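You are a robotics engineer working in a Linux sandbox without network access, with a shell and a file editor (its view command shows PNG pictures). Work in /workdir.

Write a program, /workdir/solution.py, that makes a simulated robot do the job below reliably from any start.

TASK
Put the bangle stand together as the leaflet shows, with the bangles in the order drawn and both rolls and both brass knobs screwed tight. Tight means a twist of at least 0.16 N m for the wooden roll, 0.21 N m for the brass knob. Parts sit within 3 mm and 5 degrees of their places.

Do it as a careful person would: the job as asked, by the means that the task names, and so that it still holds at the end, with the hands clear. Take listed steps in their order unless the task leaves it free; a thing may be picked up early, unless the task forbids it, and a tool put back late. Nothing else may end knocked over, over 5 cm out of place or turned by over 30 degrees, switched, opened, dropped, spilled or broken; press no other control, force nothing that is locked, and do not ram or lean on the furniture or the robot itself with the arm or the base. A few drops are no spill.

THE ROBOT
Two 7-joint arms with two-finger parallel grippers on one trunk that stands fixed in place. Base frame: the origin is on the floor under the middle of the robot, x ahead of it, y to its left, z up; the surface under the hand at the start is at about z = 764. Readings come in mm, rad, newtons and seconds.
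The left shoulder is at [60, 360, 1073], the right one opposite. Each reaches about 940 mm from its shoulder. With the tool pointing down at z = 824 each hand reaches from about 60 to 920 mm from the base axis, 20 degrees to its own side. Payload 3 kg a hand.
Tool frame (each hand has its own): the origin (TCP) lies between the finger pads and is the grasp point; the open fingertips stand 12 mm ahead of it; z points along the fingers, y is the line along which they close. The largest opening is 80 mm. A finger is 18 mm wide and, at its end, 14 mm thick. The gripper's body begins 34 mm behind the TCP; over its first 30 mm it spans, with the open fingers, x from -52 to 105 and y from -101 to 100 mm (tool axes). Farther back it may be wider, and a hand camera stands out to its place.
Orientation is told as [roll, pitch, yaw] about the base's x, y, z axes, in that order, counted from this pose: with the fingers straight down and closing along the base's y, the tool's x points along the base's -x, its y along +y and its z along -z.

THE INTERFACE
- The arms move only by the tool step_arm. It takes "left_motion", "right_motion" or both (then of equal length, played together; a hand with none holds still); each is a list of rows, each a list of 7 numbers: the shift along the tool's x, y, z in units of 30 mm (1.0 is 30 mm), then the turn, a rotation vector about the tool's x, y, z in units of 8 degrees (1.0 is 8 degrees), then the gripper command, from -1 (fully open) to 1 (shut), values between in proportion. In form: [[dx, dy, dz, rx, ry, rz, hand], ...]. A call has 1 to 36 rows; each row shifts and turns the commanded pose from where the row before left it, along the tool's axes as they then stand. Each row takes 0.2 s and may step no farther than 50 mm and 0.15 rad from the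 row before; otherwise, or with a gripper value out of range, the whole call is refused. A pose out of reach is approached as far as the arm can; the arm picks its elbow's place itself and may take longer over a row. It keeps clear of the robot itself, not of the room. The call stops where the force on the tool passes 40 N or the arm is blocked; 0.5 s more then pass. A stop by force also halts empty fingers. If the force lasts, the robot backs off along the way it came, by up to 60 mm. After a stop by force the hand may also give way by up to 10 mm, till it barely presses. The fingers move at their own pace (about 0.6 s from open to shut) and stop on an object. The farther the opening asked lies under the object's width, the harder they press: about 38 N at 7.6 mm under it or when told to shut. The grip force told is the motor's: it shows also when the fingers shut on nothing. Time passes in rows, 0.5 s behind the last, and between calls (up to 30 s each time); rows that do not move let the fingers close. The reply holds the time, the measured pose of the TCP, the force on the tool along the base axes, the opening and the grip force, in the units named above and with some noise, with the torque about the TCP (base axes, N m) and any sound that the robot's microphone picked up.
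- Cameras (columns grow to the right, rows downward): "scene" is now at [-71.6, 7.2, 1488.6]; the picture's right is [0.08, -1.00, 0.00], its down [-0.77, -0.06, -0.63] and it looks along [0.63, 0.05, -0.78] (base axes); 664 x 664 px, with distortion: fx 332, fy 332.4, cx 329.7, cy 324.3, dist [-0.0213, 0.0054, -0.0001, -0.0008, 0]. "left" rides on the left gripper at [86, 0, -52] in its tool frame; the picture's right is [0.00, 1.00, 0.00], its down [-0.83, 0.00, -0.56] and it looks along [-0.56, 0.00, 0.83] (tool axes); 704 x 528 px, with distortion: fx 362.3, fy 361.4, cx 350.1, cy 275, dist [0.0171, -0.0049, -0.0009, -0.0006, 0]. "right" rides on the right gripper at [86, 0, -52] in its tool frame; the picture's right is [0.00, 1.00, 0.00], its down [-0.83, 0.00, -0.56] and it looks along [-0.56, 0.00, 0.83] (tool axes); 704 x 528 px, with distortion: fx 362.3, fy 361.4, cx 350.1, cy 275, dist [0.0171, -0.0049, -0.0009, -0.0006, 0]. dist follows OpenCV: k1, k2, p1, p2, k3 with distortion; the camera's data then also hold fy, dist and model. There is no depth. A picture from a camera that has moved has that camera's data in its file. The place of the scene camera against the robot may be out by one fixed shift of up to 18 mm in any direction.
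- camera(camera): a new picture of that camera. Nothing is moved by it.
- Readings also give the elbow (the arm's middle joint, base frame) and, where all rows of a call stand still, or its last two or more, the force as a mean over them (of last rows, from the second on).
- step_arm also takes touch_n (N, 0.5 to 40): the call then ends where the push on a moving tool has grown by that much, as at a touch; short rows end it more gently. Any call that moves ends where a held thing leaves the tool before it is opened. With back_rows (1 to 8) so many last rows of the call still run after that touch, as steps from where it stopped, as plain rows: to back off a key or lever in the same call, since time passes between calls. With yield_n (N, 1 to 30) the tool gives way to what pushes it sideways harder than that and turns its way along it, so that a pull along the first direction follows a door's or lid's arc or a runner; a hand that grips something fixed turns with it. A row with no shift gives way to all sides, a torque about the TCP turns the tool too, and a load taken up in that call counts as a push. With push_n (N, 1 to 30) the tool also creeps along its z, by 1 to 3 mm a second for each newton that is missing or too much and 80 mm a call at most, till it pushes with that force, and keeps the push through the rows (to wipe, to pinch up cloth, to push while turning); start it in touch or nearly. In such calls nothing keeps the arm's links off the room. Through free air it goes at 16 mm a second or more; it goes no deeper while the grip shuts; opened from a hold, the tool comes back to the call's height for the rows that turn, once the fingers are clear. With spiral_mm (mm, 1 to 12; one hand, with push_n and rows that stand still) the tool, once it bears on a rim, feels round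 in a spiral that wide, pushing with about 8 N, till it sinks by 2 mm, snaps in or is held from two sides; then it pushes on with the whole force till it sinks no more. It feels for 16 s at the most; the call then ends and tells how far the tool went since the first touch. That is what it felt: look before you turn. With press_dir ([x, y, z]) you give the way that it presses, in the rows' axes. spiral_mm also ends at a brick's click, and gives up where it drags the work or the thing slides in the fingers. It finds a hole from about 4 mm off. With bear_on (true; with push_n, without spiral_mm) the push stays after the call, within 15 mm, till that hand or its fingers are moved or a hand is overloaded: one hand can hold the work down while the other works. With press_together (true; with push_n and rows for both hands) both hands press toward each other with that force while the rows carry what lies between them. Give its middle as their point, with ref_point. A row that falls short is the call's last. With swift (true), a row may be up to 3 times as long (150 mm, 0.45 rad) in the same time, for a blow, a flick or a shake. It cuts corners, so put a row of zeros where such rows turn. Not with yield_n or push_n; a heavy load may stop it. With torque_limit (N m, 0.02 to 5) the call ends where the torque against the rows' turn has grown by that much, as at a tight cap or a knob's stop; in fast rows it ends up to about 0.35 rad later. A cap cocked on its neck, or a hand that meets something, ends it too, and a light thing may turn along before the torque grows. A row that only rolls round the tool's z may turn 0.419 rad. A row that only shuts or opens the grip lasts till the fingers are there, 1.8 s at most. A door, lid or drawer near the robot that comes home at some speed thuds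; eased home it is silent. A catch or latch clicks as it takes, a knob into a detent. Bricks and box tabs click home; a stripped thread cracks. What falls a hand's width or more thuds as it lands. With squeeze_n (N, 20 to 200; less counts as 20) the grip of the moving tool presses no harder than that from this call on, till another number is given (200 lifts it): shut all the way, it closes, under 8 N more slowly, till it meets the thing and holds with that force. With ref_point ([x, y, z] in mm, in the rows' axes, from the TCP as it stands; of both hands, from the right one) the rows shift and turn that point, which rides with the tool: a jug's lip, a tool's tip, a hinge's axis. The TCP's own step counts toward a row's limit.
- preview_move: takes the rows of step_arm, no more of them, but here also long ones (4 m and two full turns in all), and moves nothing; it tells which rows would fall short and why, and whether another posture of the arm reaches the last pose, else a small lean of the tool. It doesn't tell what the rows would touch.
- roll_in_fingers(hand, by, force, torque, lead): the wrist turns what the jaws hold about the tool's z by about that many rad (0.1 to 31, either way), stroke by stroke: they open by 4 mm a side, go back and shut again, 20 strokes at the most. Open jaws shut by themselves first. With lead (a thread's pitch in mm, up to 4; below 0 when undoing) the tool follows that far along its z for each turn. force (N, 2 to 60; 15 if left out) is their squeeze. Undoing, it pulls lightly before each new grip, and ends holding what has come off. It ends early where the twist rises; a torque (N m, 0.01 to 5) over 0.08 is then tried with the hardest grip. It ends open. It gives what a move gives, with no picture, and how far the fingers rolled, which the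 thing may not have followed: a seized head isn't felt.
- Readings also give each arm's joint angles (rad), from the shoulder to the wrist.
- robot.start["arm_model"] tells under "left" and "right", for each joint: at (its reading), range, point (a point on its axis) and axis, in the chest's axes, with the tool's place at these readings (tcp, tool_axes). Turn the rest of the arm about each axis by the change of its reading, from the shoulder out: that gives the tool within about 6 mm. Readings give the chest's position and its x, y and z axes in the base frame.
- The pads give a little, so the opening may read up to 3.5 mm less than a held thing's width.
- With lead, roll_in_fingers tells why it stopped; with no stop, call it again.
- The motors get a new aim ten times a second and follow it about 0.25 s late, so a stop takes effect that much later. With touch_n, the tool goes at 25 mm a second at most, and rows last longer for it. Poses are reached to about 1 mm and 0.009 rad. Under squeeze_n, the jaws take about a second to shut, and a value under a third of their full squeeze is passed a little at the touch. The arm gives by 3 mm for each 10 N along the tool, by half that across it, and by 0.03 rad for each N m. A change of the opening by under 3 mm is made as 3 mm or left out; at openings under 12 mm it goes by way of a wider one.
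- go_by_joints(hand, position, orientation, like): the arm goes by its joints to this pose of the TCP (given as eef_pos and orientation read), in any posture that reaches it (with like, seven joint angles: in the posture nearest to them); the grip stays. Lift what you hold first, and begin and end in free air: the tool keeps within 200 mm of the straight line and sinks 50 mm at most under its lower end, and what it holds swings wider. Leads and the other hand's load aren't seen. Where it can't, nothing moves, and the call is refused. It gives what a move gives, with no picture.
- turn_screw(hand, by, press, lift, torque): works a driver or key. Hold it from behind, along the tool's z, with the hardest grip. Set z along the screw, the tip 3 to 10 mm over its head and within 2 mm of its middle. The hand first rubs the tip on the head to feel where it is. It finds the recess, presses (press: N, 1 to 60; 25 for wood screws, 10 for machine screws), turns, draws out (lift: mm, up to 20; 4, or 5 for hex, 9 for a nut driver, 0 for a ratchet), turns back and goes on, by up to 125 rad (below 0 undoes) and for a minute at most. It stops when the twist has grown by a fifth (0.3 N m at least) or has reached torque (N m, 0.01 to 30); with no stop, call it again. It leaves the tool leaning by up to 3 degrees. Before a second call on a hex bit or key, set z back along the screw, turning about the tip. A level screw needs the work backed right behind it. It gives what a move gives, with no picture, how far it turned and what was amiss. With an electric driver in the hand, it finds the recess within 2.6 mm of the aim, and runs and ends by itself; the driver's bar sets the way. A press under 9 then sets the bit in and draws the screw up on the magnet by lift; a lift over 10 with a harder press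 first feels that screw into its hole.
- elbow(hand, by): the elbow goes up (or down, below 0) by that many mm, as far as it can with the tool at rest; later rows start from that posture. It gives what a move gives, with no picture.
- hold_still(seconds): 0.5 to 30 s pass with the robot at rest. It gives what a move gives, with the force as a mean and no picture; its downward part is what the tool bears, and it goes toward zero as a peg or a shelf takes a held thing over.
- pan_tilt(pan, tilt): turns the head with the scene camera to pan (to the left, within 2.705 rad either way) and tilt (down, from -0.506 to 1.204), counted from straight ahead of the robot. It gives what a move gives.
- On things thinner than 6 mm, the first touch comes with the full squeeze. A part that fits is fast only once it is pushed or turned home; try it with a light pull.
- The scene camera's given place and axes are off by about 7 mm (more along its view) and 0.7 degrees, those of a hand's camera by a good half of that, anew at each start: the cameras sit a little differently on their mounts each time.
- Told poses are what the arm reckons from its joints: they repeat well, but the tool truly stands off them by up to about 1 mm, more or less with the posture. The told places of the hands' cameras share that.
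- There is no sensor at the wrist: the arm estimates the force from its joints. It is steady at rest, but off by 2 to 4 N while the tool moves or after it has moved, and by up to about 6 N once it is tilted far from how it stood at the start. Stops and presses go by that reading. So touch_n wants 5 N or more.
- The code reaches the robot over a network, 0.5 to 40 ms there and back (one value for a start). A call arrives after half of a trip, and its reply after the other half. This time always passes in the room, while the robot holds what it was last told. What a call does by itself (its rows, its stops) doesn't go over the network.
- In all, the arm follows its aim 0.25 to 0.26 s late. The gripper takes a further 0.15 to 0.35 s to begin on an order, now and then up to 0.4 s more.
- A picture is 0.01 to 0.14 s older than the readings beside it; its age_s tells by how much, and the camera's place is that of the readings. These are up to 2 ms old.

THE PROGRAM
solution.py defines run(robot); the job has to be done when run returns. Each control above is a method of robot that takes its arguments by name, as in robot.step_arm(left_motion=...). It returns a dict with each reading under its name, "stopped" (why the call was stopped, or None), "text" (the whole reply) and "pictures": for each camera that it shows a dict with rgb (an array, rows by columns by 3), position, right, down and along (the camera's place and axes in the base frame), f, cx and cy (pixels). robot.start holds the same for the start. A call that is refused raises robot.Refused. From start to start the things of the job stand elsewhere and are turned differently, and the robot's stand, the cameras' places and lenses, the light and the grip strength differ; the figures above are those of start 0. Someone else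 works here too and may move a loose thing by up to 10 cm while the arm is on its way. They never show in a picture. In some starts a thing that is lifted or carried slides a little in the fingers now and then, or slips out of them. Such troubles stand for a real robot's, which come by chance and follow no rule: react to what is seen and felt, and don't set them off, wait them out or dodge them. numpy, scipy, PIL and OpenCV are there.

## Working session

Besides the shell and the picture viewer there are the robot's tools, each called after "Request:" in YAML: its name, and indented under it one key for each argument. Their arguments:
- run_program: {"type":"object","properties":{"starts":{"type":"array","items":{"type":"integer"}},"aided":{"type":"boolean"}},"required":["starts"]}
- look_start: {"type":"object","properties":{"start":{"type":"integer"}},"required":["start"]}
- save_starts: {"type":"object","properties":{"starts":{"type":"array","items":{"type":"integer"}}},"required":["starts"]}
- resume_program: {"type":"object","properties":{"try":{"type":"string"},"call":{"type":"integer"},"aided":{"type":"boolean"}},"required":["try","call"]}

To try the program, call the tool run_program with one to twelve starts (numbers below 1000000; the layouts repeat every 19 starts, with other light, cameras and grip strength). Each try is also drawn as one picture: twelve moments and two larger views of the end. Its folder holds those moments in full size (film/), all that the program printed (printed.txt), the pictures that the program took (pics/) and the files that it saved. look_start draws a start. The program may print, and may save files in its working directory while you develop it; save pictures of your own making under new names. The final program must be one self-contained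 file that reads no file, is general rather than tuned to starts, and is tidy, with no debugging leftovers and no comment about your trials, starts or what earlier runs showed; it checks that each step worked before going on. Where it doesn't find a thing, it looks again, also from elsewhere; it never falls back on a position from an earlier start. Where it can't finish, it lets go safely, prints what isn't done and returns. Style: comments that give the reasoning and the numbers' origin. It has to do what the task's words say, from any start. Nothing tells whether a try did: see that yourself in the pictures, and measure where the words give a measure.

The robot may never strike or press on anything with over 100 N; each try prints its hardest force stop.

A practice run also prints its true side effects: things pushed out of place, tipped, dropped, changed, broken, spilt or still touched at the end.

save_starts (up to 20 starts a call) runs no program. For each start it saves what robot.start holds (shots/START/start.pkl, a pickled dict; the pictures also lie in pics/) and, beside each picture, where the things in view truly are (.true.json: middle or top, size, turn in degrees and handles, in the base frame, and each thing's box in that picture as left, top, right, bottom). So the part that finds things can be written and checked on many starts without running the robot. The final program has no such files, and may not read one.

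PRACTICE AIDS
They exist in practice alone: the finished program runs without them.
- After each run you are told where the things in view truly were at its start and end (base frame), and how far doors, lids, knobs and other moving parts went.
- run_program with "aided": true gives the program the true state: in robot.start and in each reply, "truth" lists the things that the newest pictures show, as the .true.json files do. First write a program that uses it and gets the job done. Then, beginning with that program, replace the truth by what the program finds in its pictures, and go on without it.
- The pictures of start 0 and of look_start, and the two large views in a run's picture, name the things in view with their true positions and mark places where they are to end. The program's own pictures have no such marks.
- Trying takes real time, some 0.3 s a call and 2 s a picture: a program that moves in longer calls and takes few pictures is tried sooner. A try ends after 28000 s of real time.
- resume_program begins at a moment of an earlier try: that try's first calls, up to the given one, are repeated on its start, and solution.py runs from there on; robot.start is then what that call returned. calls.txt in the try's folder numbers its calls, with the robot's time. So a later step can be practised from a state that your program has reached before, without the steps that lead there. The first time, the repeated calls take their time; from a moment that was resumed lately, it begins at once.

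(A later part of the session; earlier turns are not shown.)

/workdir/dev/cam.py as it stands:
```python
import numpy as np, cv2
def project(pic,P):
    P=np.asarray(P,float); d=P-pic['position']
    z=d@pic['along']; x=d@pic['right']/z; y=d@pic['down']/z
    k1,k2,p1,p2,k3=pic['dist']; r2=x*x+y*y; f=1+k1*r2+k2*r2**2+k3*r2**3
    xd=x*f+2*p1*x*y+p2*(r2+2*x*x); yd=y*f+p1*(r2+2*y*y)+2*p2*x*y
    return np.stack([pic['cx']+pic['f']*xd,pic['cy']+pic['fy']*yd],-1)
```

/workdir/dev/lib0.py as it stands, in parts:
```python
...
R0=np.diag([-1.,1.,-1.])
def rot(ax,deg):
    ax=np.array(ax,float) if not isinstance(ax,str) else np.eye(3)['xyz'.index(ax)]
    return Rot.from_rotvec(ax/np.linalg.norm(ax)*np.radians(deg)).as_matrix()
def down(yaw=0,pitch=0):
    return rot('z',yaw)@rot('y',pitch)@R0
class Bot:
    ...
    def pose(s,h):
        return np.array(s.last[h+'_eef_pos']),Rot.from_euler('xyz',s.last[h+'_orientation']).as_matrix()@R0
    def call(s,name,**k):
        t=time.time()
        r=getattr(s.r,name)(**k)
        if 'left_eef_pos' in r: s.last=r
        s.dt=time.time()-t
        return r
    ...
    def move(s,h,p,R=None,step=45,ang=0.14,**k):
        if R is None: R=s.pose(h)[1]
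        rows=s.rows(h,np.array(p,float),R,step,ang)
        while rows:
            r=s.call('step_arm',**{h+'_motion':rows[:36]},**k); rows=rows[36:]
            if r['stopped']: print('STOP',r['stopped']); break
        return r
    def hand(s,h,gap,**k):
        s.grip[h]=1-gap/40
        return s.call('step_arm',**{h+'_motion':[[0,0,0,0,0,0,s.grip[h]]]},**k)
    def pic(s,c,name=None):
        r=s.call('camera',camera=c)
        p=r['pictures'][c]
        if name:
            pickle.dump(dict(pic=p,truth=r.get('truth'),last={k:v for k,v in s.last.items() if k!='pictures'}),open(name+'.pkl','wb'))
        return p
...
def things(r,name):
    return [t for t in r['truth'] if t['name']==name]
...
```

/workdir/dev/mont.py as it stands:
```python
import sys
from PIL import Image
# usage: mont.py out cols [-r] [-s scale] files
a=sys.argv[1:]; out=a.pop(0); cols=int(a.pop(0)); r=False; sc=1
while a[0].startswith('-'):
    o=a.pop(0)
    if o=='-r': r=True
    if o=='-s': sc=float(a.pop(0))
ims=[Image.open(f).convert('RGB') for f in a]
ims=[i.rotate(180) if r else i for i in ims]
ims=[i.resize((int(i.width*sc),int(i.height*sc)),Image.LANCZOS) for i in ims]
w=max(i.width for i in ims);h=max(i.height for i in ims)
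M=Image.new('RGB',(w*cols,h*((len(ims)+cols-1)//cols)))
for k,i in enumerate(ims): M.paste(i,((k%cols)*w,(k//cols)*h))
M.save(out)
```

```bash
cd /workdir/runs; grep wall */printed.txt; cat 004*/printed.txt
```

```text
004_start1/printed.txt:wall 1798439163.4083924
004_start1/printed.txt:wall 1798439178.879397
004_start10/printed.txt:wall 1798439108.7309737
004_start10/printed.txt:wall 1798439125.5174756
004_start11/printed.txt:wall 1798439107.8882458
004_start11/printed.txt:wall 1798439123.3837368
004_start15/printed.txt:wall 1798439166.654668
004_start15/printed.txt:wall 1798439183.841474
004_start2/printed.txt:wall 1798439162.3195004
004_start2/printed.txt:wall 1798439176.8289115
004_start3/printed.txt:wall 1798439135.4511955
004_start3/printed.txt:wall 1798439151.0929163
004_start4/printed.txt:wall 1798439138.2414327
004_start4/printed.txt:wall 1798439154.7691238
004_start5/printed.txt:wall 1798439135.6511478
004_start5/printed.txt:wall 1798439151.3798325
004_start6/printed.txt:wall 1798439134.5241857
004_start6/printed.txt:wall 1798439150.0059974
004_start7/printed.txt:wall 1798439107.795176
004_start7/printed.txt:wall 1798439125.3680918
004_start8/printed.txt:wall 1798439111.1011593
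004_start8/printed.txt:wall 1798439125.893276
004_start9/printed.txt:wall 1798439163.2507932
004_start9/printed.txt:wall 1798439179.6810925
wall 1798439163.4083924
["left joints allow a turn about the tool's z of: [4.712, -1.92]", "right joints allow a turn about the tool's z of: [1.92, -4.014]"] 2.871397018432617
["left joints allow a turn about the tool's z of: [4.189, -1.92]", "right joints allow a turn about the tool's z of: [1.92, -4.014]"] 1.9406678676605225
["left joints allow a turn about the tool's z of: [3.316, -2.269]", "right joints allow a turn about the tool's z of: [2.269, -3.316]"] 3.7759816646575928
wall 1798439178.879397
wall 1798439108.7309737
["left joints allow a turn about the tool's z of: [4.712, -1.92]", "right joints allow a turn about the tool's z of: [1.92, -4.712]"] 2.210883140563965
["left joints allow a turn about the tool's z of: [4.189, -1.92]", "right joints allow a turn about the tool's z of: [1.92, -4.014]"] 2.252448320388794
["left joints allow a turn about the tool's z of: [3.316, -2.269]", "right joints allow a turn about the tool's z of: [2.269, -3.316]"] 4.153109312057495
wall 1798439125.5174756
wall 1798439107.8882458
["left joints allow a turn about the tool's z of: [4.712, -1.92]", "right joints allow a turn about the tool's z of: [1.92, -4.014]"] 2.5926249027252197
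["left joints allow a turn about the tool's z of: [4.189, -1.92]", "right joints allow a turn about the tool's z of: [1.92, -4.014]"] 2.7050368785858154
["left joints allow a turn about the tool's z of: [3.316, -2.269]", "right joints allow a turn about the tool's z of: [2.269, -3.316]"] 3.0330190658569336
wall 1798439123.3837368
wall 1798439166.654668
["left joints allow a turn about the tool's z of: [4.712, -1.92]", "right joints allow a turn about the tool's z of: [1.92, -4.712]"] 3.2299067974090576
["left joints allow a turn about the tool's z of: [4.014, -1.92]", "right joints allow a turn about the tool's z of: [1.92, -4.014]"] 2.228750705718994
["left joints allow a turn about the tool's z of: [3.316, -2.269]", "right joints allow a turn about the tool's z of: [2.269, -3.316]"] 4.619340896606445
wall 1798439183.841474
wall 1798439162.3195004
["left joints allow a turn about the tool's z of: [4.712, -1.92]", "right joints allow a turn about the tool's z of: [1.92, -4.014]"] 2.4892330169677734
["left joints allow a turn about the tool's z of: [4.189, -1.92]", "right joints allow a turn about the tool's z of: [1.92, -4.014]"] 1.500636100769043
["left joints allow a turn about the tool's z of: [3.316, -2.269]", "right joints allow a turn about the tool's z of: [2.269, -3.316]"] 3.50115966796875
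wall 1798439176.8289115
wall 1798439135.4511955
["left joints allow a turn about the tool's z of: [4.712, -1.92]", "right joints allow a turn about the tool's z of: [1.92, -4.712]"] 2.4030539989471436
["left joints allow a turn about the tool's z of: [4.189, -1.92]", "right joints allow a turn about the tool's z of: [1.92, -4.014]"] 1.6916794776916504
["left joints allow a turn about the tool's z of: [3.316, -2.269]", "right joints allow a turn about the tool's z of: [2.269, -3.316]"] 4.257947683334351
wall 1798439151.0929163
wall 1798439138.2414327
["left joints allow a turn about the tool's z of: [4.712, -1.92]", "right joints allow a turn about the tool's z of: [1.92, -4.014]"] 2.796168327331543
["left joints allow a turn about the tool's z of: [4.189, -1.92]", "right joints allow a turn about the tool's z of: [1.92, -4.014]"] 2.0590977668762207
["left joints allow a turn about the tool's z of: [3.316, -2.269]", "right joints allow a turn about the tool's z of: [2.269, -3.316]"] 4.0770368576049805
wall 1798439154.7691238
wall 1798439135.6511478
["left joints allow a turn about the tool's z of: [4.014, -1.92]", "right joints allow a turn about the tool's z of: [1.92, -4.712]"] 2.4137818813323975
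["left joints allow a turn about the tool's z of: [4.014, -1.92]", "right joints allow a turn about the tool's z of: [1.92, -4.014]"] 2.5075860023498535
["left joints allow a turn about the tool's z of: [3.316, -2.269]", "right joints allow a turn about the tool's z of: [2.269, -3.316]"] 3.496394157409668
wall 1798439151.3798325
wall 1798439134.5241857
["left joints allow a turn about the tool's z of: [4.712, -1.92]", "right joints allow a turn about the tool's z of: [1.92, -4.712]"] 2.3712100982666016
["left joints allow a turn about the tool's z of: [4.189, -1.92]", "right joints allow a turn about the tool's z of: [1.92, -4.014]"] 1.8663344383239746
["left joints allow a turn about the tool's z of: [3.316, -2.269]", "right joints allow a turn about the tool's z of: [2.269, -3.316]"] 3.6119773387908936
wall 1798439150.0059974
wall 1798439107.795176
["left joints allow a turn about the tool's z of: [4.712, -1.92]", "right joints allow a turn about the tool's z of: [1.92, -4.712]"] 3.0554938316345215
["left joints allow a turn about the tool's z of: [4.014, -1.92]", "right joints allow a turn about the tool's z of: [1.92, -4.014]"] 1.7976551055908203
["left joints allow a turn about the tool's z of: [3.316, -2.269]", "right joints allow a turn about the tool's z of: [2.269, -3.316]"] 4.472480058670044
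wall 1798439125.3680918
wall 1798439111.1011593
["left joints allow a turn about the tool's z of: [4.712, -1.92]", "right joints allow a turn about the tool's z of: [1.92, -4.014]"] 2.3145782947540283
["left joints allow a turn about the tool's z of: [4.189, -1.92]", "right joints allow a turn about the tool's z of: [1.92, -4.014]"] 1.6594572067260742
["left joints allow a turn about the tool's z of: [3.316, -2.269]", "right joints allow a turn about the tool's z of: [2.269, -3.316]"] 3.552926778793335
wall 1798439125.893276
wall 1798439163.2507932
["left joints allow a turn about the tool's z of: [4.712, -1.92]", "right joints allow a turn about the tool's z of: [1.92, -4.712]"] 3.0311832427978516
["left joints allow a turn about the tool's z of: [4.189, -1.92]", "right joints allow a turn about the tool's z of: [1.92, -4.014]"] 1.9593918323516846
["left joints allow a turn about the tool's z of: [3.316, -2.269]", "right joints allow a turn about the tool's z of: [2.269, -3.316]"] 4.590862512588501
wall 1798439179.6810925
```

```bash
cd /workdir
python3 -c "
import pickle
from PIL import Image
M=Image.new('RGB',(1408,528*3))
for k,s in enumerate([5,15,8]):
    for j,n in enumerate(['sl1','sr1']):
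        M.paste(Image.fromarray(pickle.load(open(f'runs/004_start{s}/{n}.pkl','rb'))['pic']['rgb']).rotate(180),(704*j,528*k))
M.save('v/a.png')
"
```

```text
(no output)
```

View /workdir/v/a.png

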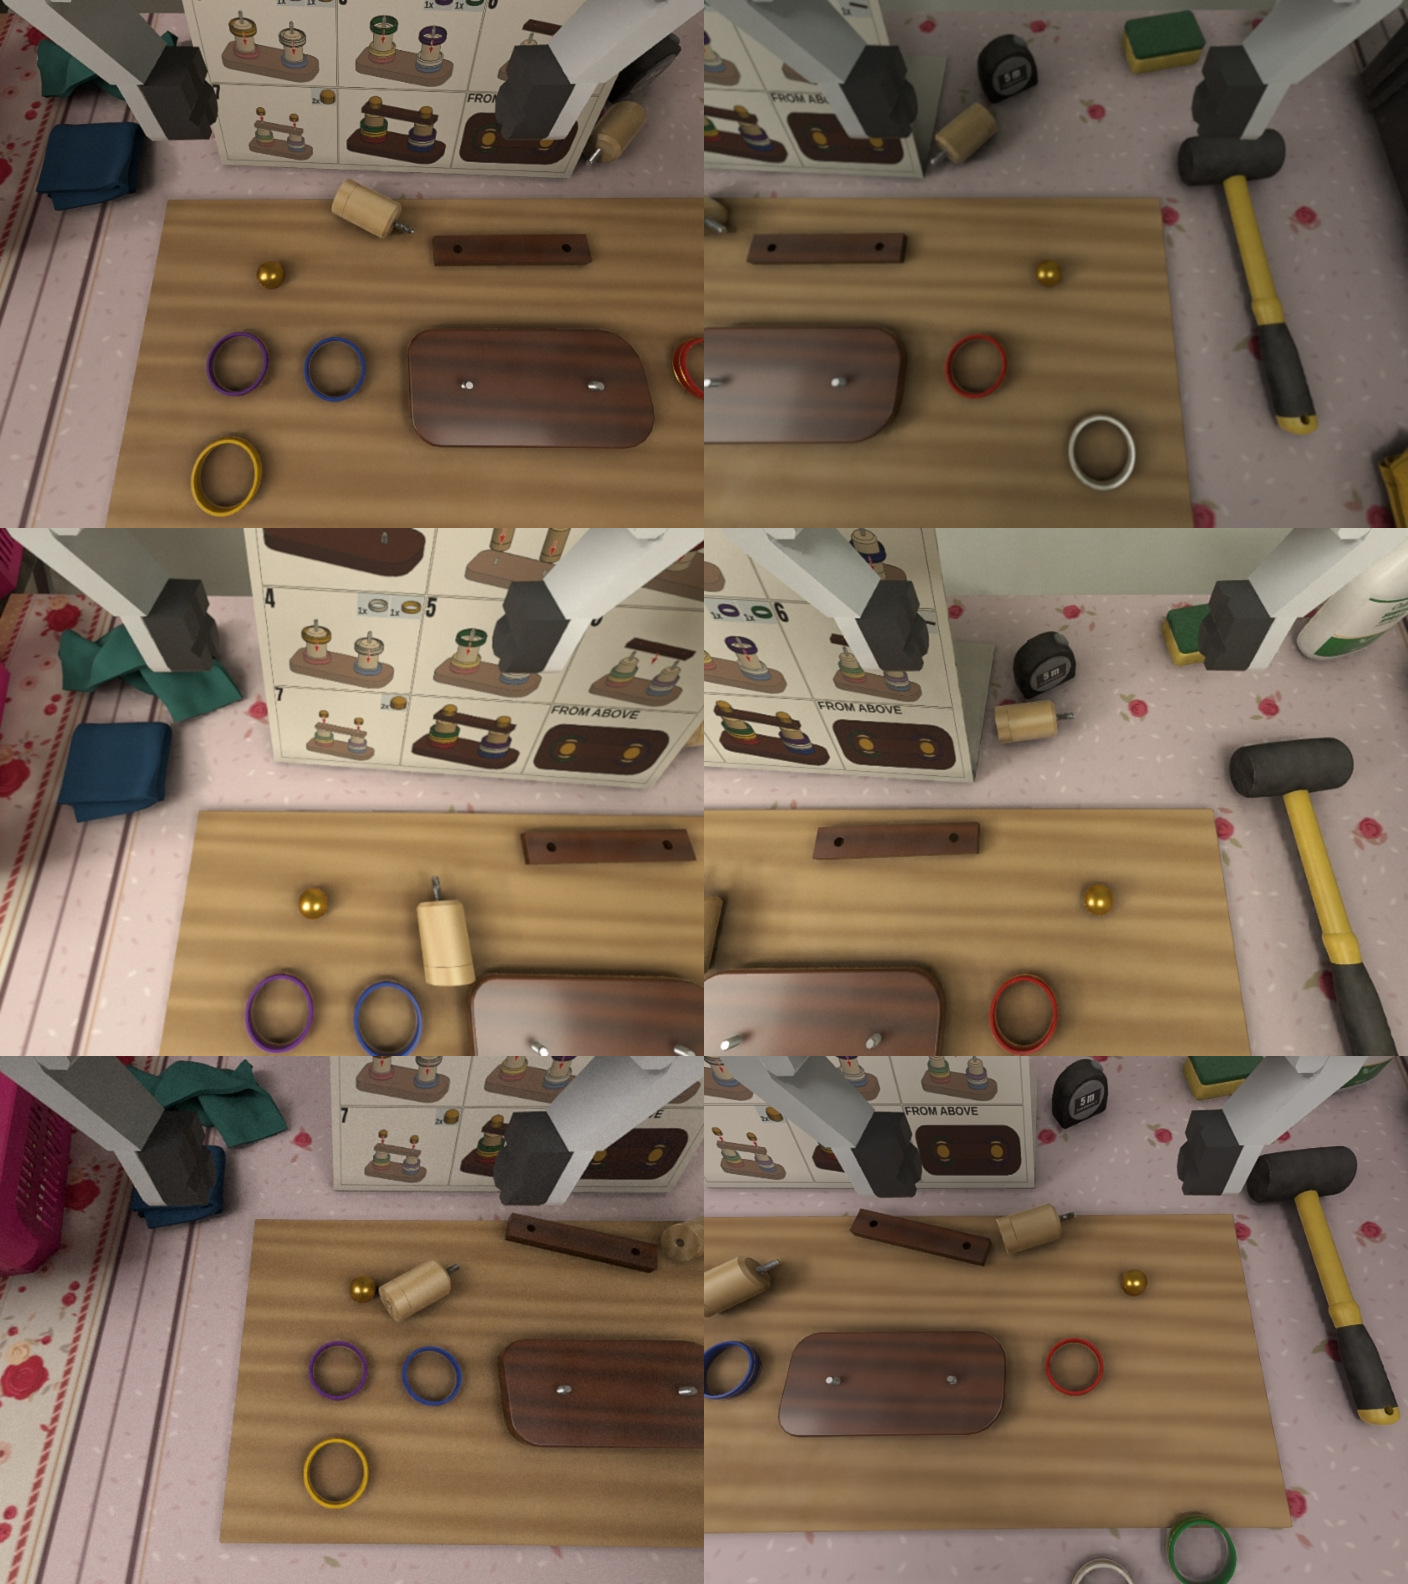

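```bash
cd /workdir/dev; cat >> lib0.py <<'EOF'
LOG=open('log.txt','w')
def log(*a):
    print(*a,file=LOG,flush=True)
def brief(r,h):
    extra=[l for l in r['text'].split('\n') if not any(l.startswith(k) for k in ('left_','right_','chest','head','time_s','left joints','right joints','stopped'))]
    return f"t={r['time_s']} p={r[h+'_eef_pos']} o={r[h+'_orientation']} F={r[h+'_wrist_force']} T={r[h+'_torque']} gap={r[h+'_finger_gap']} gf={r[h+'_gripper_force']} stop={str(r['stopped'])[:90]} {extra}"
def show(r,*names):
    for t in r.get('truth') or []:
        if any(n in t['name'] for n in names): log('   TRUE',t['name'],t['centre'],t.get('yaw'),t.get('tilt'),t.get('foot_top_z'))
EOF
sed -i "s/if r\['stopped'\]: print('STOP',r\['stopped'\]); break/if r['stopped']: break/" lib0.py
cat > ex4.py <<'EOF'
def run(robot):
    b=Bot(robot); h='left'
    # pictures of the left hand from the right camera
    b.move(h,[520,60,960],down(0,0))
    Rr=rot('z',90)@rot('y',-56)@R0
    b.move('right',[520,-230,1060],Rr); b.pic('right','hand_side')
    b.move(h,[520,60,960],down(90,0)); b.pic('right','hand_front')
    b.move(h,[520,60,960],down(-90,0)); b.pic('right','hand_back')
    b.move('right',[500,-350,1050],down())
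    b.move(h,[520,100,900],down(0,0))
    # controller precision
    for d in ([0.3,0,0],[0.3,0,0],[0.3,0,0],[0.3,0,0],[-0.3,0,0],[-.3,0,0],[-.3,0,0],[0,0,0],[0,0,0],[0,.3,0],[0,.3,0],[0,.3,0],[0,0,0.3],[0,0,0.3],[0,0,.3],[30,0,0],[-30,0,0],[0,0,0],[0,30,0],[0,-30,0]):
        r=b.call('step_arm',left_motion=[[d[0]/30,d[1]/30,d[2]/30,0,0,0,-1]]); log(d,brief(r,h))
    b.hand(h,42)
    for a in (-25,-35,-45,-60):
        R=down(-90,a); b.move(h,[450,100,900],R); b.move(h,[450,100,764+max(25,8+105*np.sin(np.radians(-a))-34*np.cos(np.radians(a)))],R)
        r=b.move(h,[450,100,765],R,step=3,touch_n=5); log(a,brief(r,h)); b.move(h,[450,100,900],R)
    b.move(h,[450,100,900],down(-180,0));
    for a in (45,55,65,75,90):
        R=down(-225,a); b.move(h,[470,100,900],R); b.move(h,[470,100,764+max(25,25+52*np.sin(np.radians(a))-34*np.cos(np.radians(a)))],R)
        r=b.move(h,[470,100,765],R,step=3,touch_n=5); log(a,brief(r,h),r['left_joint angles']); 
        if a in(65,90): b.pic('scene')
        b.move(h,[470,100,900],R)
    b.move(h,[450,100,900],down(-180,0));
    for a in (20,30,45):
        R=rot('x',a)@down(-180,0); b.move(h,[450,100,900],R); b.move(h,[450,100,764+max(35,8+101*np.sin(np.radians(a))-34*np.cos(np.radians(a)))],R)
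        r=b.move(h,[450,100,765],R,step=3,touch_n=5); log('x',a,brief(r,h)); b.move(h,[450,100,900],R)
EOF
cat lib0.py ex4.py > ../solution.py
```

```text
(no output)
```

Request:
run_program:
  starts: [8]
  aided: true

```text
start 8: the program ran to its end; ended at 104 s after 82 calls; force stops 0; side effects: none; picture: runs/005_start8/film.png
truly, at the start (base frame, mm): bangle stand base middle [695.0, -80.0, 789.0], turned -90.0 degrees; top bar middle [866.0, -82.0, 779.0], turned 75.0 degrees; red bangle middle [710.0, -260.0, 780.0], turned -90.0 degrees; yellow bangle middle [620.0, 195.0, 780.0], turned -90.0 degrees; green bangle middle [542.0, -370.0, 777.0], turned 1.0 degrees; blue bangle middle [710.0, 100.0, 780.0], turned -90.0 degrees; white bangle middle [505.0, -282.0, 771.0], turned 94.0 degrees; purple bangle middle [715.0, 195.0, 780.0], turned -90.0 degrees; wooden roll middle [805.0, 104.0, 794.0], turned -149.0 degrees; wooden roll middle [872.0, -223.0, 794.0], turned -161.0 degrees; brass knob middle [805.0, 170.0, 783.0], turned -90.0 degrees; brass knob middle [805.0, -330.0, 783.0], turned -90.0 degrees
truly, at the end (base frame, mm): bangle stand base middle [695.0, -80.0, 789.0], turned -90.0 degrees; top bar middle [866.0, -82.0, 779.0], turned 75.0 degrees; red bangle middle [710.0, -260.0, 780.0], turned -90.0 degrees; yellow bangle middle [620.0, 195.0, 780.0], turned -90.0 degrees; green bangle middle [542.0, -370.0, 777.0], turned 1.0 degrees; blue bangle middle [710.0, 100.0, 780.0], turned -90.0 degrees; white bangle middle [505.0, -282.0, 771.0], turned 94.0 degrees; purple bangle middle [715.0, 195.0, 780.0], turned -90.0 degrees; wooden roll middle [805.0, 104.0, 794.0], turned -149.0 degrees;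 wooden roll middle [872.0, -223.0, 794.0], turned -161.0 degrees; brass knob middle [805.0, 170.0, 783.0], turned -90.0 degrees; brass knob middle [805.0, -330.0, 783.0], turned -90.0 degrees; bangle stand kit board middle [730.0, -80.0, 768.0], turned -90.0 degrees
```

```bash
cd /workdir/runs/005*; cut -c1-260 log.txt | sed 's/stop=.*row/row/; s/T=.*gap/gap/'; cd pics;  python3 /workdir/dev/mont.py /workdir/v/a.png 2 -r $(ls *_right.png | sed -n 2,4p) $(ls *_scene.png | tail -1)
```

```text
[0.3, 0, 0] t=18.1 p=[520.2, 99.7, 900.4] o=[-0.005, 0.005, 0.002] F=[0.3, -2.1, 2.2] gap=80.0 gf=0.0 stop=None []
[0.3, 0, 0] t=18.8 p=[519.2, 99.7, 900.6] o=[-0.005, 0.003, 0.002] F=[0.2, -1.8, 1.9] gap=80.0 gf=0.1 stop=None []
[0.3, 0, 0] t=19.5 p=[519.2, 99.6, 900.6] o=[-0.005, 0.005, 0.002] F=[0.3, -1.8, 1.8] gap=80.0 gf=0.2 stop=None []
[0.3, 0, 0] t=20.2 p=[519.2, 99.6, 900.6] o=[-0.005, 0.005, 0.002] F=[0.2, -1.8, 1.9] gap=80.0 gf=0.0 stop=None []
[-0.3, 0, 0] t=20.9 p=[519.2, 99.6, 900.6] o=[-0.005, 0.005, 0.002] F=[0.4, -1.8, 1.8] gap=80.0 gf=0.1 stop=None []
[-0.3, 0, 0] t=21.6 p=[519.2, 99.6, 900.6] o=[-0.005, 0.005, 0.002] F=[0.2, -1.7, 1.9] gap=80.0 gf=0.0 stop=None []
[-0.3, 0, 0] t=22.3 p=[519.2, 99.6, 900.6] o=[-0.005, 0.005, 0.002] F=[0.3, -1.8, 1.9] gap=80.0 gf=0.1 stop=None []
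[0, 0, 0] t=23.0 p=[519.2, 99.6, 900.6] o=[-0.005, 0.005, 0.002] F=[0.2, -1.8, 1.8] gap=80.0 gf=0.1 stop=None []
[0, 0, 0] t=23.7 p=[519.2, 99.6, 900.6] o=[-0.005, 0.005, 0.002] F=[0.3, -1.9, 1.9] gap=80.0 gf=0.0 stop=None []
[0, 0.3, 0] t=24.4 p=[519.2, 99.6, 900.6] o=[-0.005, 0.005, 0.002] F=[0.5, -1.8, 1.8] gap=80.0 gf=0.1 stop=None []
[0, 0.3, 0] t=25.1 p=[519.2, 99.6, 900.6] o=[-0.005, 0.005, 0.002] F=[0.3, -1.7, 1.9] gap=80.0 gf=0.1 stop=None []
[0, 0.3, 0] t=25.9 p=[519.2, 100.9, 900.2] o=[-0.005, 0.005, 0.002] F=[-0.1, -1.9, 2.3] gap=80.0 gf=0.1 stop=None []
[0, 0, 0.3] t=26.6 p=[519.2, 100.7, 900.2] o=[-0.005, 0.005, 0.002] F=[0.0, -1.8, 2.2] gap=80.0 gf=0.1 stop=None []
[0, 0, 0.3] t=27.3 p=[519.2, 100.7, 900.2] o=[-0.005, 0.005, 0.002] F=[-0.1, -1.8, 2.3] gap=80.0 gf=0.1 stop=None []
[0, 0, 0.3] t=28.0 p=[519.3, 100.7, 899.0] o=[-0.005, 0.005, 0.002] F=[-0.5, -2.1, 2.4] gap=80.0 gf=0.0 stop=None []
[30, 0, 0] t=28.7 p=[490.2, 100.6, 899.9] o=[-0.007, 0.002, 0.002] F=[1.1, -1.7, 1.0] gap=80.0 gf=0.1 stop=None []
[-30, 0, 0] t=29.4 p=[520.1, 100.1, 899.9] o=[-0.003, 0.007, 0.0] F=[0.8, -2.0, 1.0] gap=80.0 gf=0.2 stop=None []
[0, 0, 0] t=30.1 p=[519.8, 100.4, 899.8] o=[-0.005, 0.005, 0.002] F=[0.7, -1.8, 1.1] gap=80.0 gf=0.0 stop=None []
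[0, 30, 0] t=30.8 p=[519.1, 130.0, 899.9] o=[-0.007, 0.004, 0.0] F=[1.6, -2.6, 2.5] gap=80.0 gf=0.0 stop=None []
[0, -30, 0] t=31.5 p=[519.4, 100.1, 899.7] o=[-0.003, 0.005, 0.002] F=[0.9, 1.1, 1.1] gap=80.0 gf=0.0 stop=None []
-25 t=38.4 p=[450.1, 100.8, 779.3] o=[-0.005, -0.441, -1.566] F=[-0.4, -1.9, 1.4] gap=42.0 gf=0.1 row 5 (left hand): the force on the tool changed by as much as was asked; the c []
-35 t=44.0 p=[450.1, 100.3, 779.4] o=[0.0, -0.611, -1.569] F=[-1.3, -0.4, 1.8] gap=42.0 gf=0.1 row 10 (left hand): the force on the tool changed by as much as was asked; the  []
-45 t=49.6 p=[450.1, 99.7, 796.1] o=[-0.004, -0.78, -1.571] F=[-0.4, -0.1, 1.7] gap=42.0 gf=0.0 row 11 (left hand): the force on the tool changed by as much as was asked; the  []
-60 t=54.9 p=[450.4, 99.9, 823.7] o=[0.003, -1.045, -1.574] F=[-2.2, -1.1, 3.9] gap=42.0 gf=0.0 row 9 (left hand): the force on the tool changed by as much as was asked; the c []
45 t=70.3 p=[477.7, 98.9, 816.0] o=[0.067, 0.627, 2.436] F=[-0.6, -0.7, 1.1] gap=42.0 gf=0.0 row 24: joint 6, 7 at its end (1 is at the shoulder); short by 5.0 m
55 t=73.3 p=[477.5, 99.4, 849.9] o=[0.052, 0.689, 2.396] F=[-1.2, -0.3, 2.4] gap=42.0 gf=0.0 row 2: joint 6, 7 at its end (1 is at the shoulder); short by 4.0 
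65 t=76.3 p=[479.9, 99.6, 854.3] o=[0.063, 0.707, 2.395] F=[-0.3, -0.4, 1.0] gap=42.0 gf=0.1 row 2: joint 6, 7 at its end (1 is at the shoulder); short by 5.0 
75 t=84.2 p=[494.4, 108.2, 846.5] o=[0.169, 0.789, 2.398] F=[-0.1, -0.4, 0.5] gap=42.0 gf=0.0 row 26: joint 6, 7 at its end (1 is at the shoulder); short by 5.0
90 t=87.0 p=[496.0, 108.7, 849.0] o=[0.18, 0.801, 2.398] F=[0.0, 1.0, -0.7] gap=42.0 gf=0.0 row 1: joint 6, 7 at its end (1 is at the shoulder); short by 3.0 mm 
x 20 t=94.1 p=[449.4, 100.0, 787.6] o=[-0.342, 0.002, 3.14] F=[0.3, -2.2, 4.2] gap=42.0 gf=0.0 row 6 (left hand): the force on the tool changed by as much as was asked; the c []
x 30 t=98.5 p=[449.5, 99.9, 792.6] o=[-0.524, -0.003, 3.141] F=[0.4, -1.3, 3.4] gap=42.0 gf=0.1 row 4 (left hand): the force on the tool changed by as much as was asked; the c []
x 45 t=103.4 p=[449.6, 100.7, 805.9] o=[-0.785, -0.005, -3.136] F=[0.0, -2.2, 5.3] gap=42.0 gf=0.0 row 7 (left hand): the force on the tool changed by as much as was asked; the c []
```

View /workdir/v/a.png

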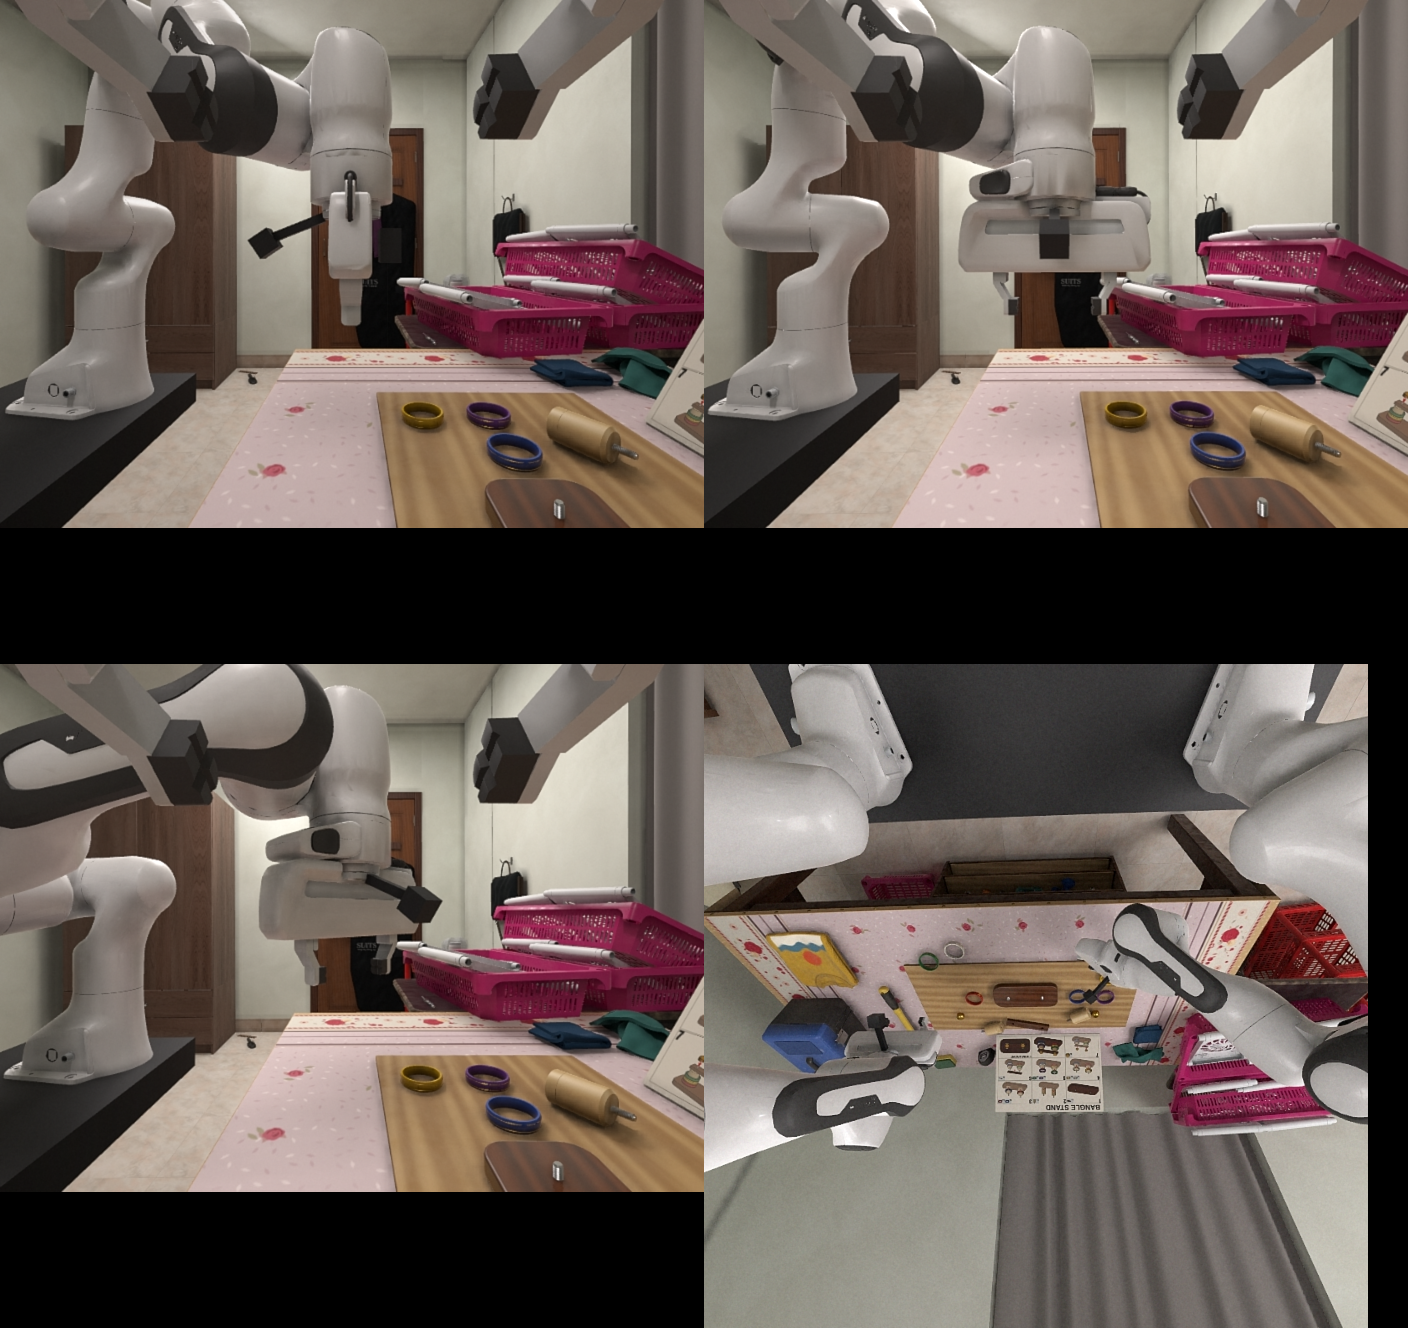

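```bash
cd /workdir/runs/005*; python3 -c "
import pickle,sys,numpy as np
sys.path.insert(0,'/workdir/dev')
from cam import *
from PIL import Image,ImageDraw
from scipy.spatial.transform import Rotation as Rot
M=Image.new('RGB',(1500,900))
for k,n in enumerate(['hand_side','hand_front']):
    d=pickle.load(open(n+'.pkl','rb'));pic=d['pic'];L=d['last']
    p=np.array(L['left_eef_pos']);R=Rot.from_euler('xyz',L['left_orientation']).as_matrix()@np.diag([-1,1,-1])
    print(L['left_joint angles'],L['left_orientation'])
    a,z=np.meshgrid(np.arange(-125,125,1/3),np.arange(-270,30,1/3))
    P=p+a[...,None]*R[:,k]+z[...,None]*R[:,2]
    uv=project(pic,P).astype(np.float32)
    im=cv2.remap(pic['rgb'],uv[...,0],uv[...,1],cv2.INTER_CUBIC)
    im=Image.fromarray(((im/255.)**0.6*255).astype(np.uint8));dr=ImageDraw.Draw(im)
    for v in range(-120,121,20): dr.line([((v+125)*3,0),((v+125)*3,900)],fill=(0,255,255) if v else (255,0,0));dr.text(((v+125)*3+2,885),str(v))
    for v in range(-260,30,20): dr.line([(0,(v+270)*3),(750,(v+270)*3)],fill=(0,255,255) if v else (255,0,0));dr.text((2,(v+270)*3),str(v))
    M.paste(im,(750*k,0))
M.save('/workdir/v/a.png')
"
```

```text
[0.305, 0.15, 0.278, 2.192, -0.056, 0.805, 0.618] [0.0, -0.002, 0.0]
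[1.087, 0.164, -0.518, 2.192, 0.119, 0.806, 2.068] [0.0, 0.005, 1.576]
```

View /workdir/v/a.png

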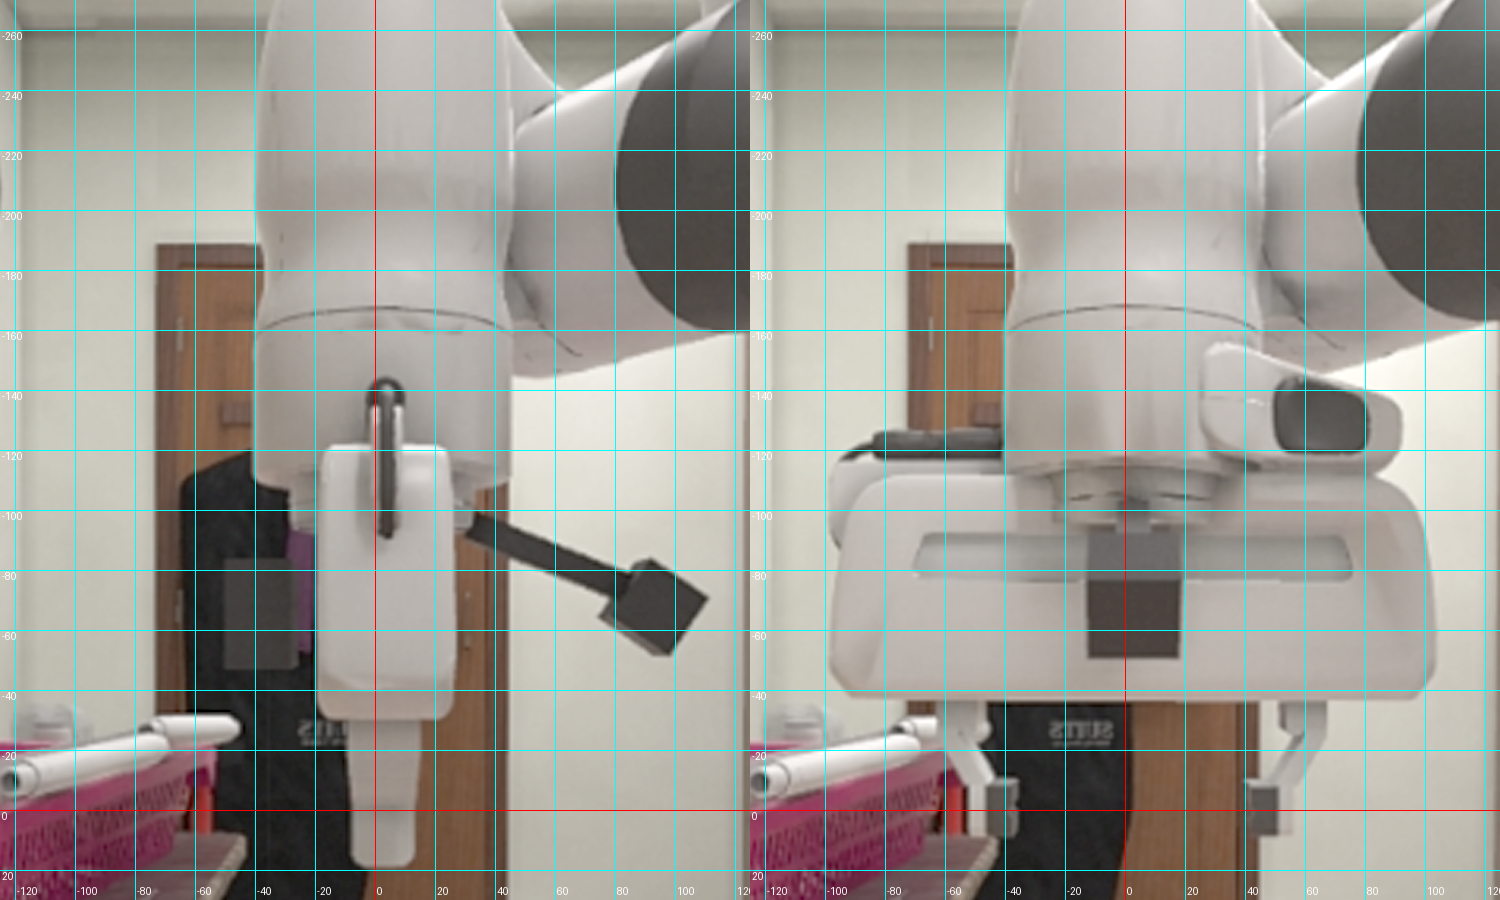

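```bash
cd /workdir
cd dev; cat > ex5.py <<'EOF'
import os,re
def run(robot):
    b=Bot(robot); h='left'
    log(os.getcwd())
    m=re.search(r'start(\d+)',os.getcwd())
    if m: var=int(m.group(1))//19%4
    else:
        var=0
        while True:
            try: os.mkdir(f'/tmp/var_{int(time.time()//100)}_{var}'); break
            except FileExistsError: var+=1
    log('VAR',var)
    base=np.array(things(robot.start,'bangle stand base')[0]['centre'])
    roll=np.array([t for t in things(robot.start,'wooden roll') if t['tilt']==0][0]['centre'])
    b.move('right',[450,-400,1000],down())
    def tr(*n):
        r=b.call('camera',camera=h); show(r,*n); return r
    def rows(rs,**k):
        r=b.call('step_arm',left_motion=[[float(x) for x in q] for q in rs],**k); log(round(b.dt,1),brief(r,h),r['left_joint angles']); return r
    def turn(a,per,g,**k):
        n=int(np.ceil(abs(a)/per)); return rows([[0,0,0,0,0,np.degrees(a/n)/8,g]]*n,**k)
    b.move(h,[*roll[:2],920],down()); r=b.hand(h,70)
    b.move(h,[*roll[:2],836],down(),step=20)
    r=b.hand(h,0,squeeze_n=30); log(brief(r,h))
    r=b.move(h,[*roll[:2],900],down())
    st=base[:2]+[0,60]+[[0,0],[2,0],[0,3],[0,0]][var]
    b.move(h,[*st,900],down()); b.move(h,[*st,872],down()); b.move(h,[*st,871],down())
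    r=b.move(h,[*st,850],down(),step=2,touch_n=5); log(brief(r,h)); tr('roll','base')
    if var==2: rows([[0,0,0,0,0,0,1]]*3,push_n=10,spiral_mm=5)
    else: rows([[0,0,0,0,0,0,1]]*6,push_n=10)
    tr('roll','base')
    op=1-54/40
    rows([[0,0,0,0,0,0,op]]); tr('roll','base')
    if var==3:
        for name,dz in (('blue',1.5),('purple',5),('yellow',7)):
            p=b.pose(h)[0]; b.grip[h]=op; b.move(h,[*p[:2],930],down()); b.hand(h,80)
            c=things(robot.start,name+' bangle')[0]['centre']
            b.move(h,[*c[:2],930],down()); b.move(h,[*c[:2],800],down()); b.move(h,[*c[:2],785+dz],down())
            r=b.hand(h,0,squeeze_n=20); log(brief(r,h)); b.move(h,[*c[:2],930],down())
            q=[t for t in tr(name)['truth']]
            b.move(h,[*st,930],down()); r=b.move(h,[*st,895],down()); tr(name,'roll')
            r=b.move(h,[*st,848],down(),step=5,touch_n=5); log(brief(r,h)); b.move(h,b.pose(h)[0]+[0,0,2],down());tr(name,'roll')
            r=b.hand(h,72); log(brief(r,h)); tr('bangle','roll')
        return
    total=0
    for i in range(9):
        q7=b.last['left_joint angles'][6]
        turn(-(1.9-q7),0.41,op)
        rows([[0,0,0,0,0,0,1]],squeeze_n=20)
        q0=b.last['left_joint angles'][6]
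        if var==1: rows([[0,0,2/30,0,0,0,1]])
        r=turn(5.3,0.41 if i<4 else 0.15,1,torque_limit=0.1)
        total+=q0-r['left_joint angles'][6]; log('total',total)
        tr('roll','base')
        if r['stopped'] and i>=3: break
        rows([[0,0,(-0.96 if var==1 else 1.04)/30,0,0,0,op]])
    log('seat')
    rows([[0,0,0,0,0,0,1]]*3)
    rows([[0,0,0,0,0,0,op]]);rows([[0,0,0,0,0,0,op]]*3); tr('roll','base')
    turn(-(0.5-b.last['left_joint angles'][6]),0.41,op)
    for tq in (0.15,0.2,0.3,0.4,0.6,0.8,1.1,1.5):
        log('TQ',tq)
        if var==2:
            r=b.call('roll_in_fingers',hand=h,by=0.8,force=20,torque=tq,lead=1.25); log(brief(r,h)); tr('roll','base')
            if tq>=0.4: break
            continue
        rows([[0,0,0,0,0,0,1]],squeeze_n=60)
        if var==1: rows([[0,0,5/30,0,0,0,1]])
        rows([[0,0,0,0,0,0,1]]*2)
        turn(0.36,0.02,1,torque_limit=tq)
        rows([[0,0,0,0,0,0,1]]*3); tr('roll','base')
        if var==1: rows([[0,0,-5/30,0,0,0,1]])
        rows([[0,0,0,0,0,0,op]]);rows([[0,0,0,0,0,0,op]]*3); tr('roll','base')
        if var==0 and tq>=0.4: break
EOF
cat lib0.py ex5.py > ../solution.py
```

```text
(no output)
```

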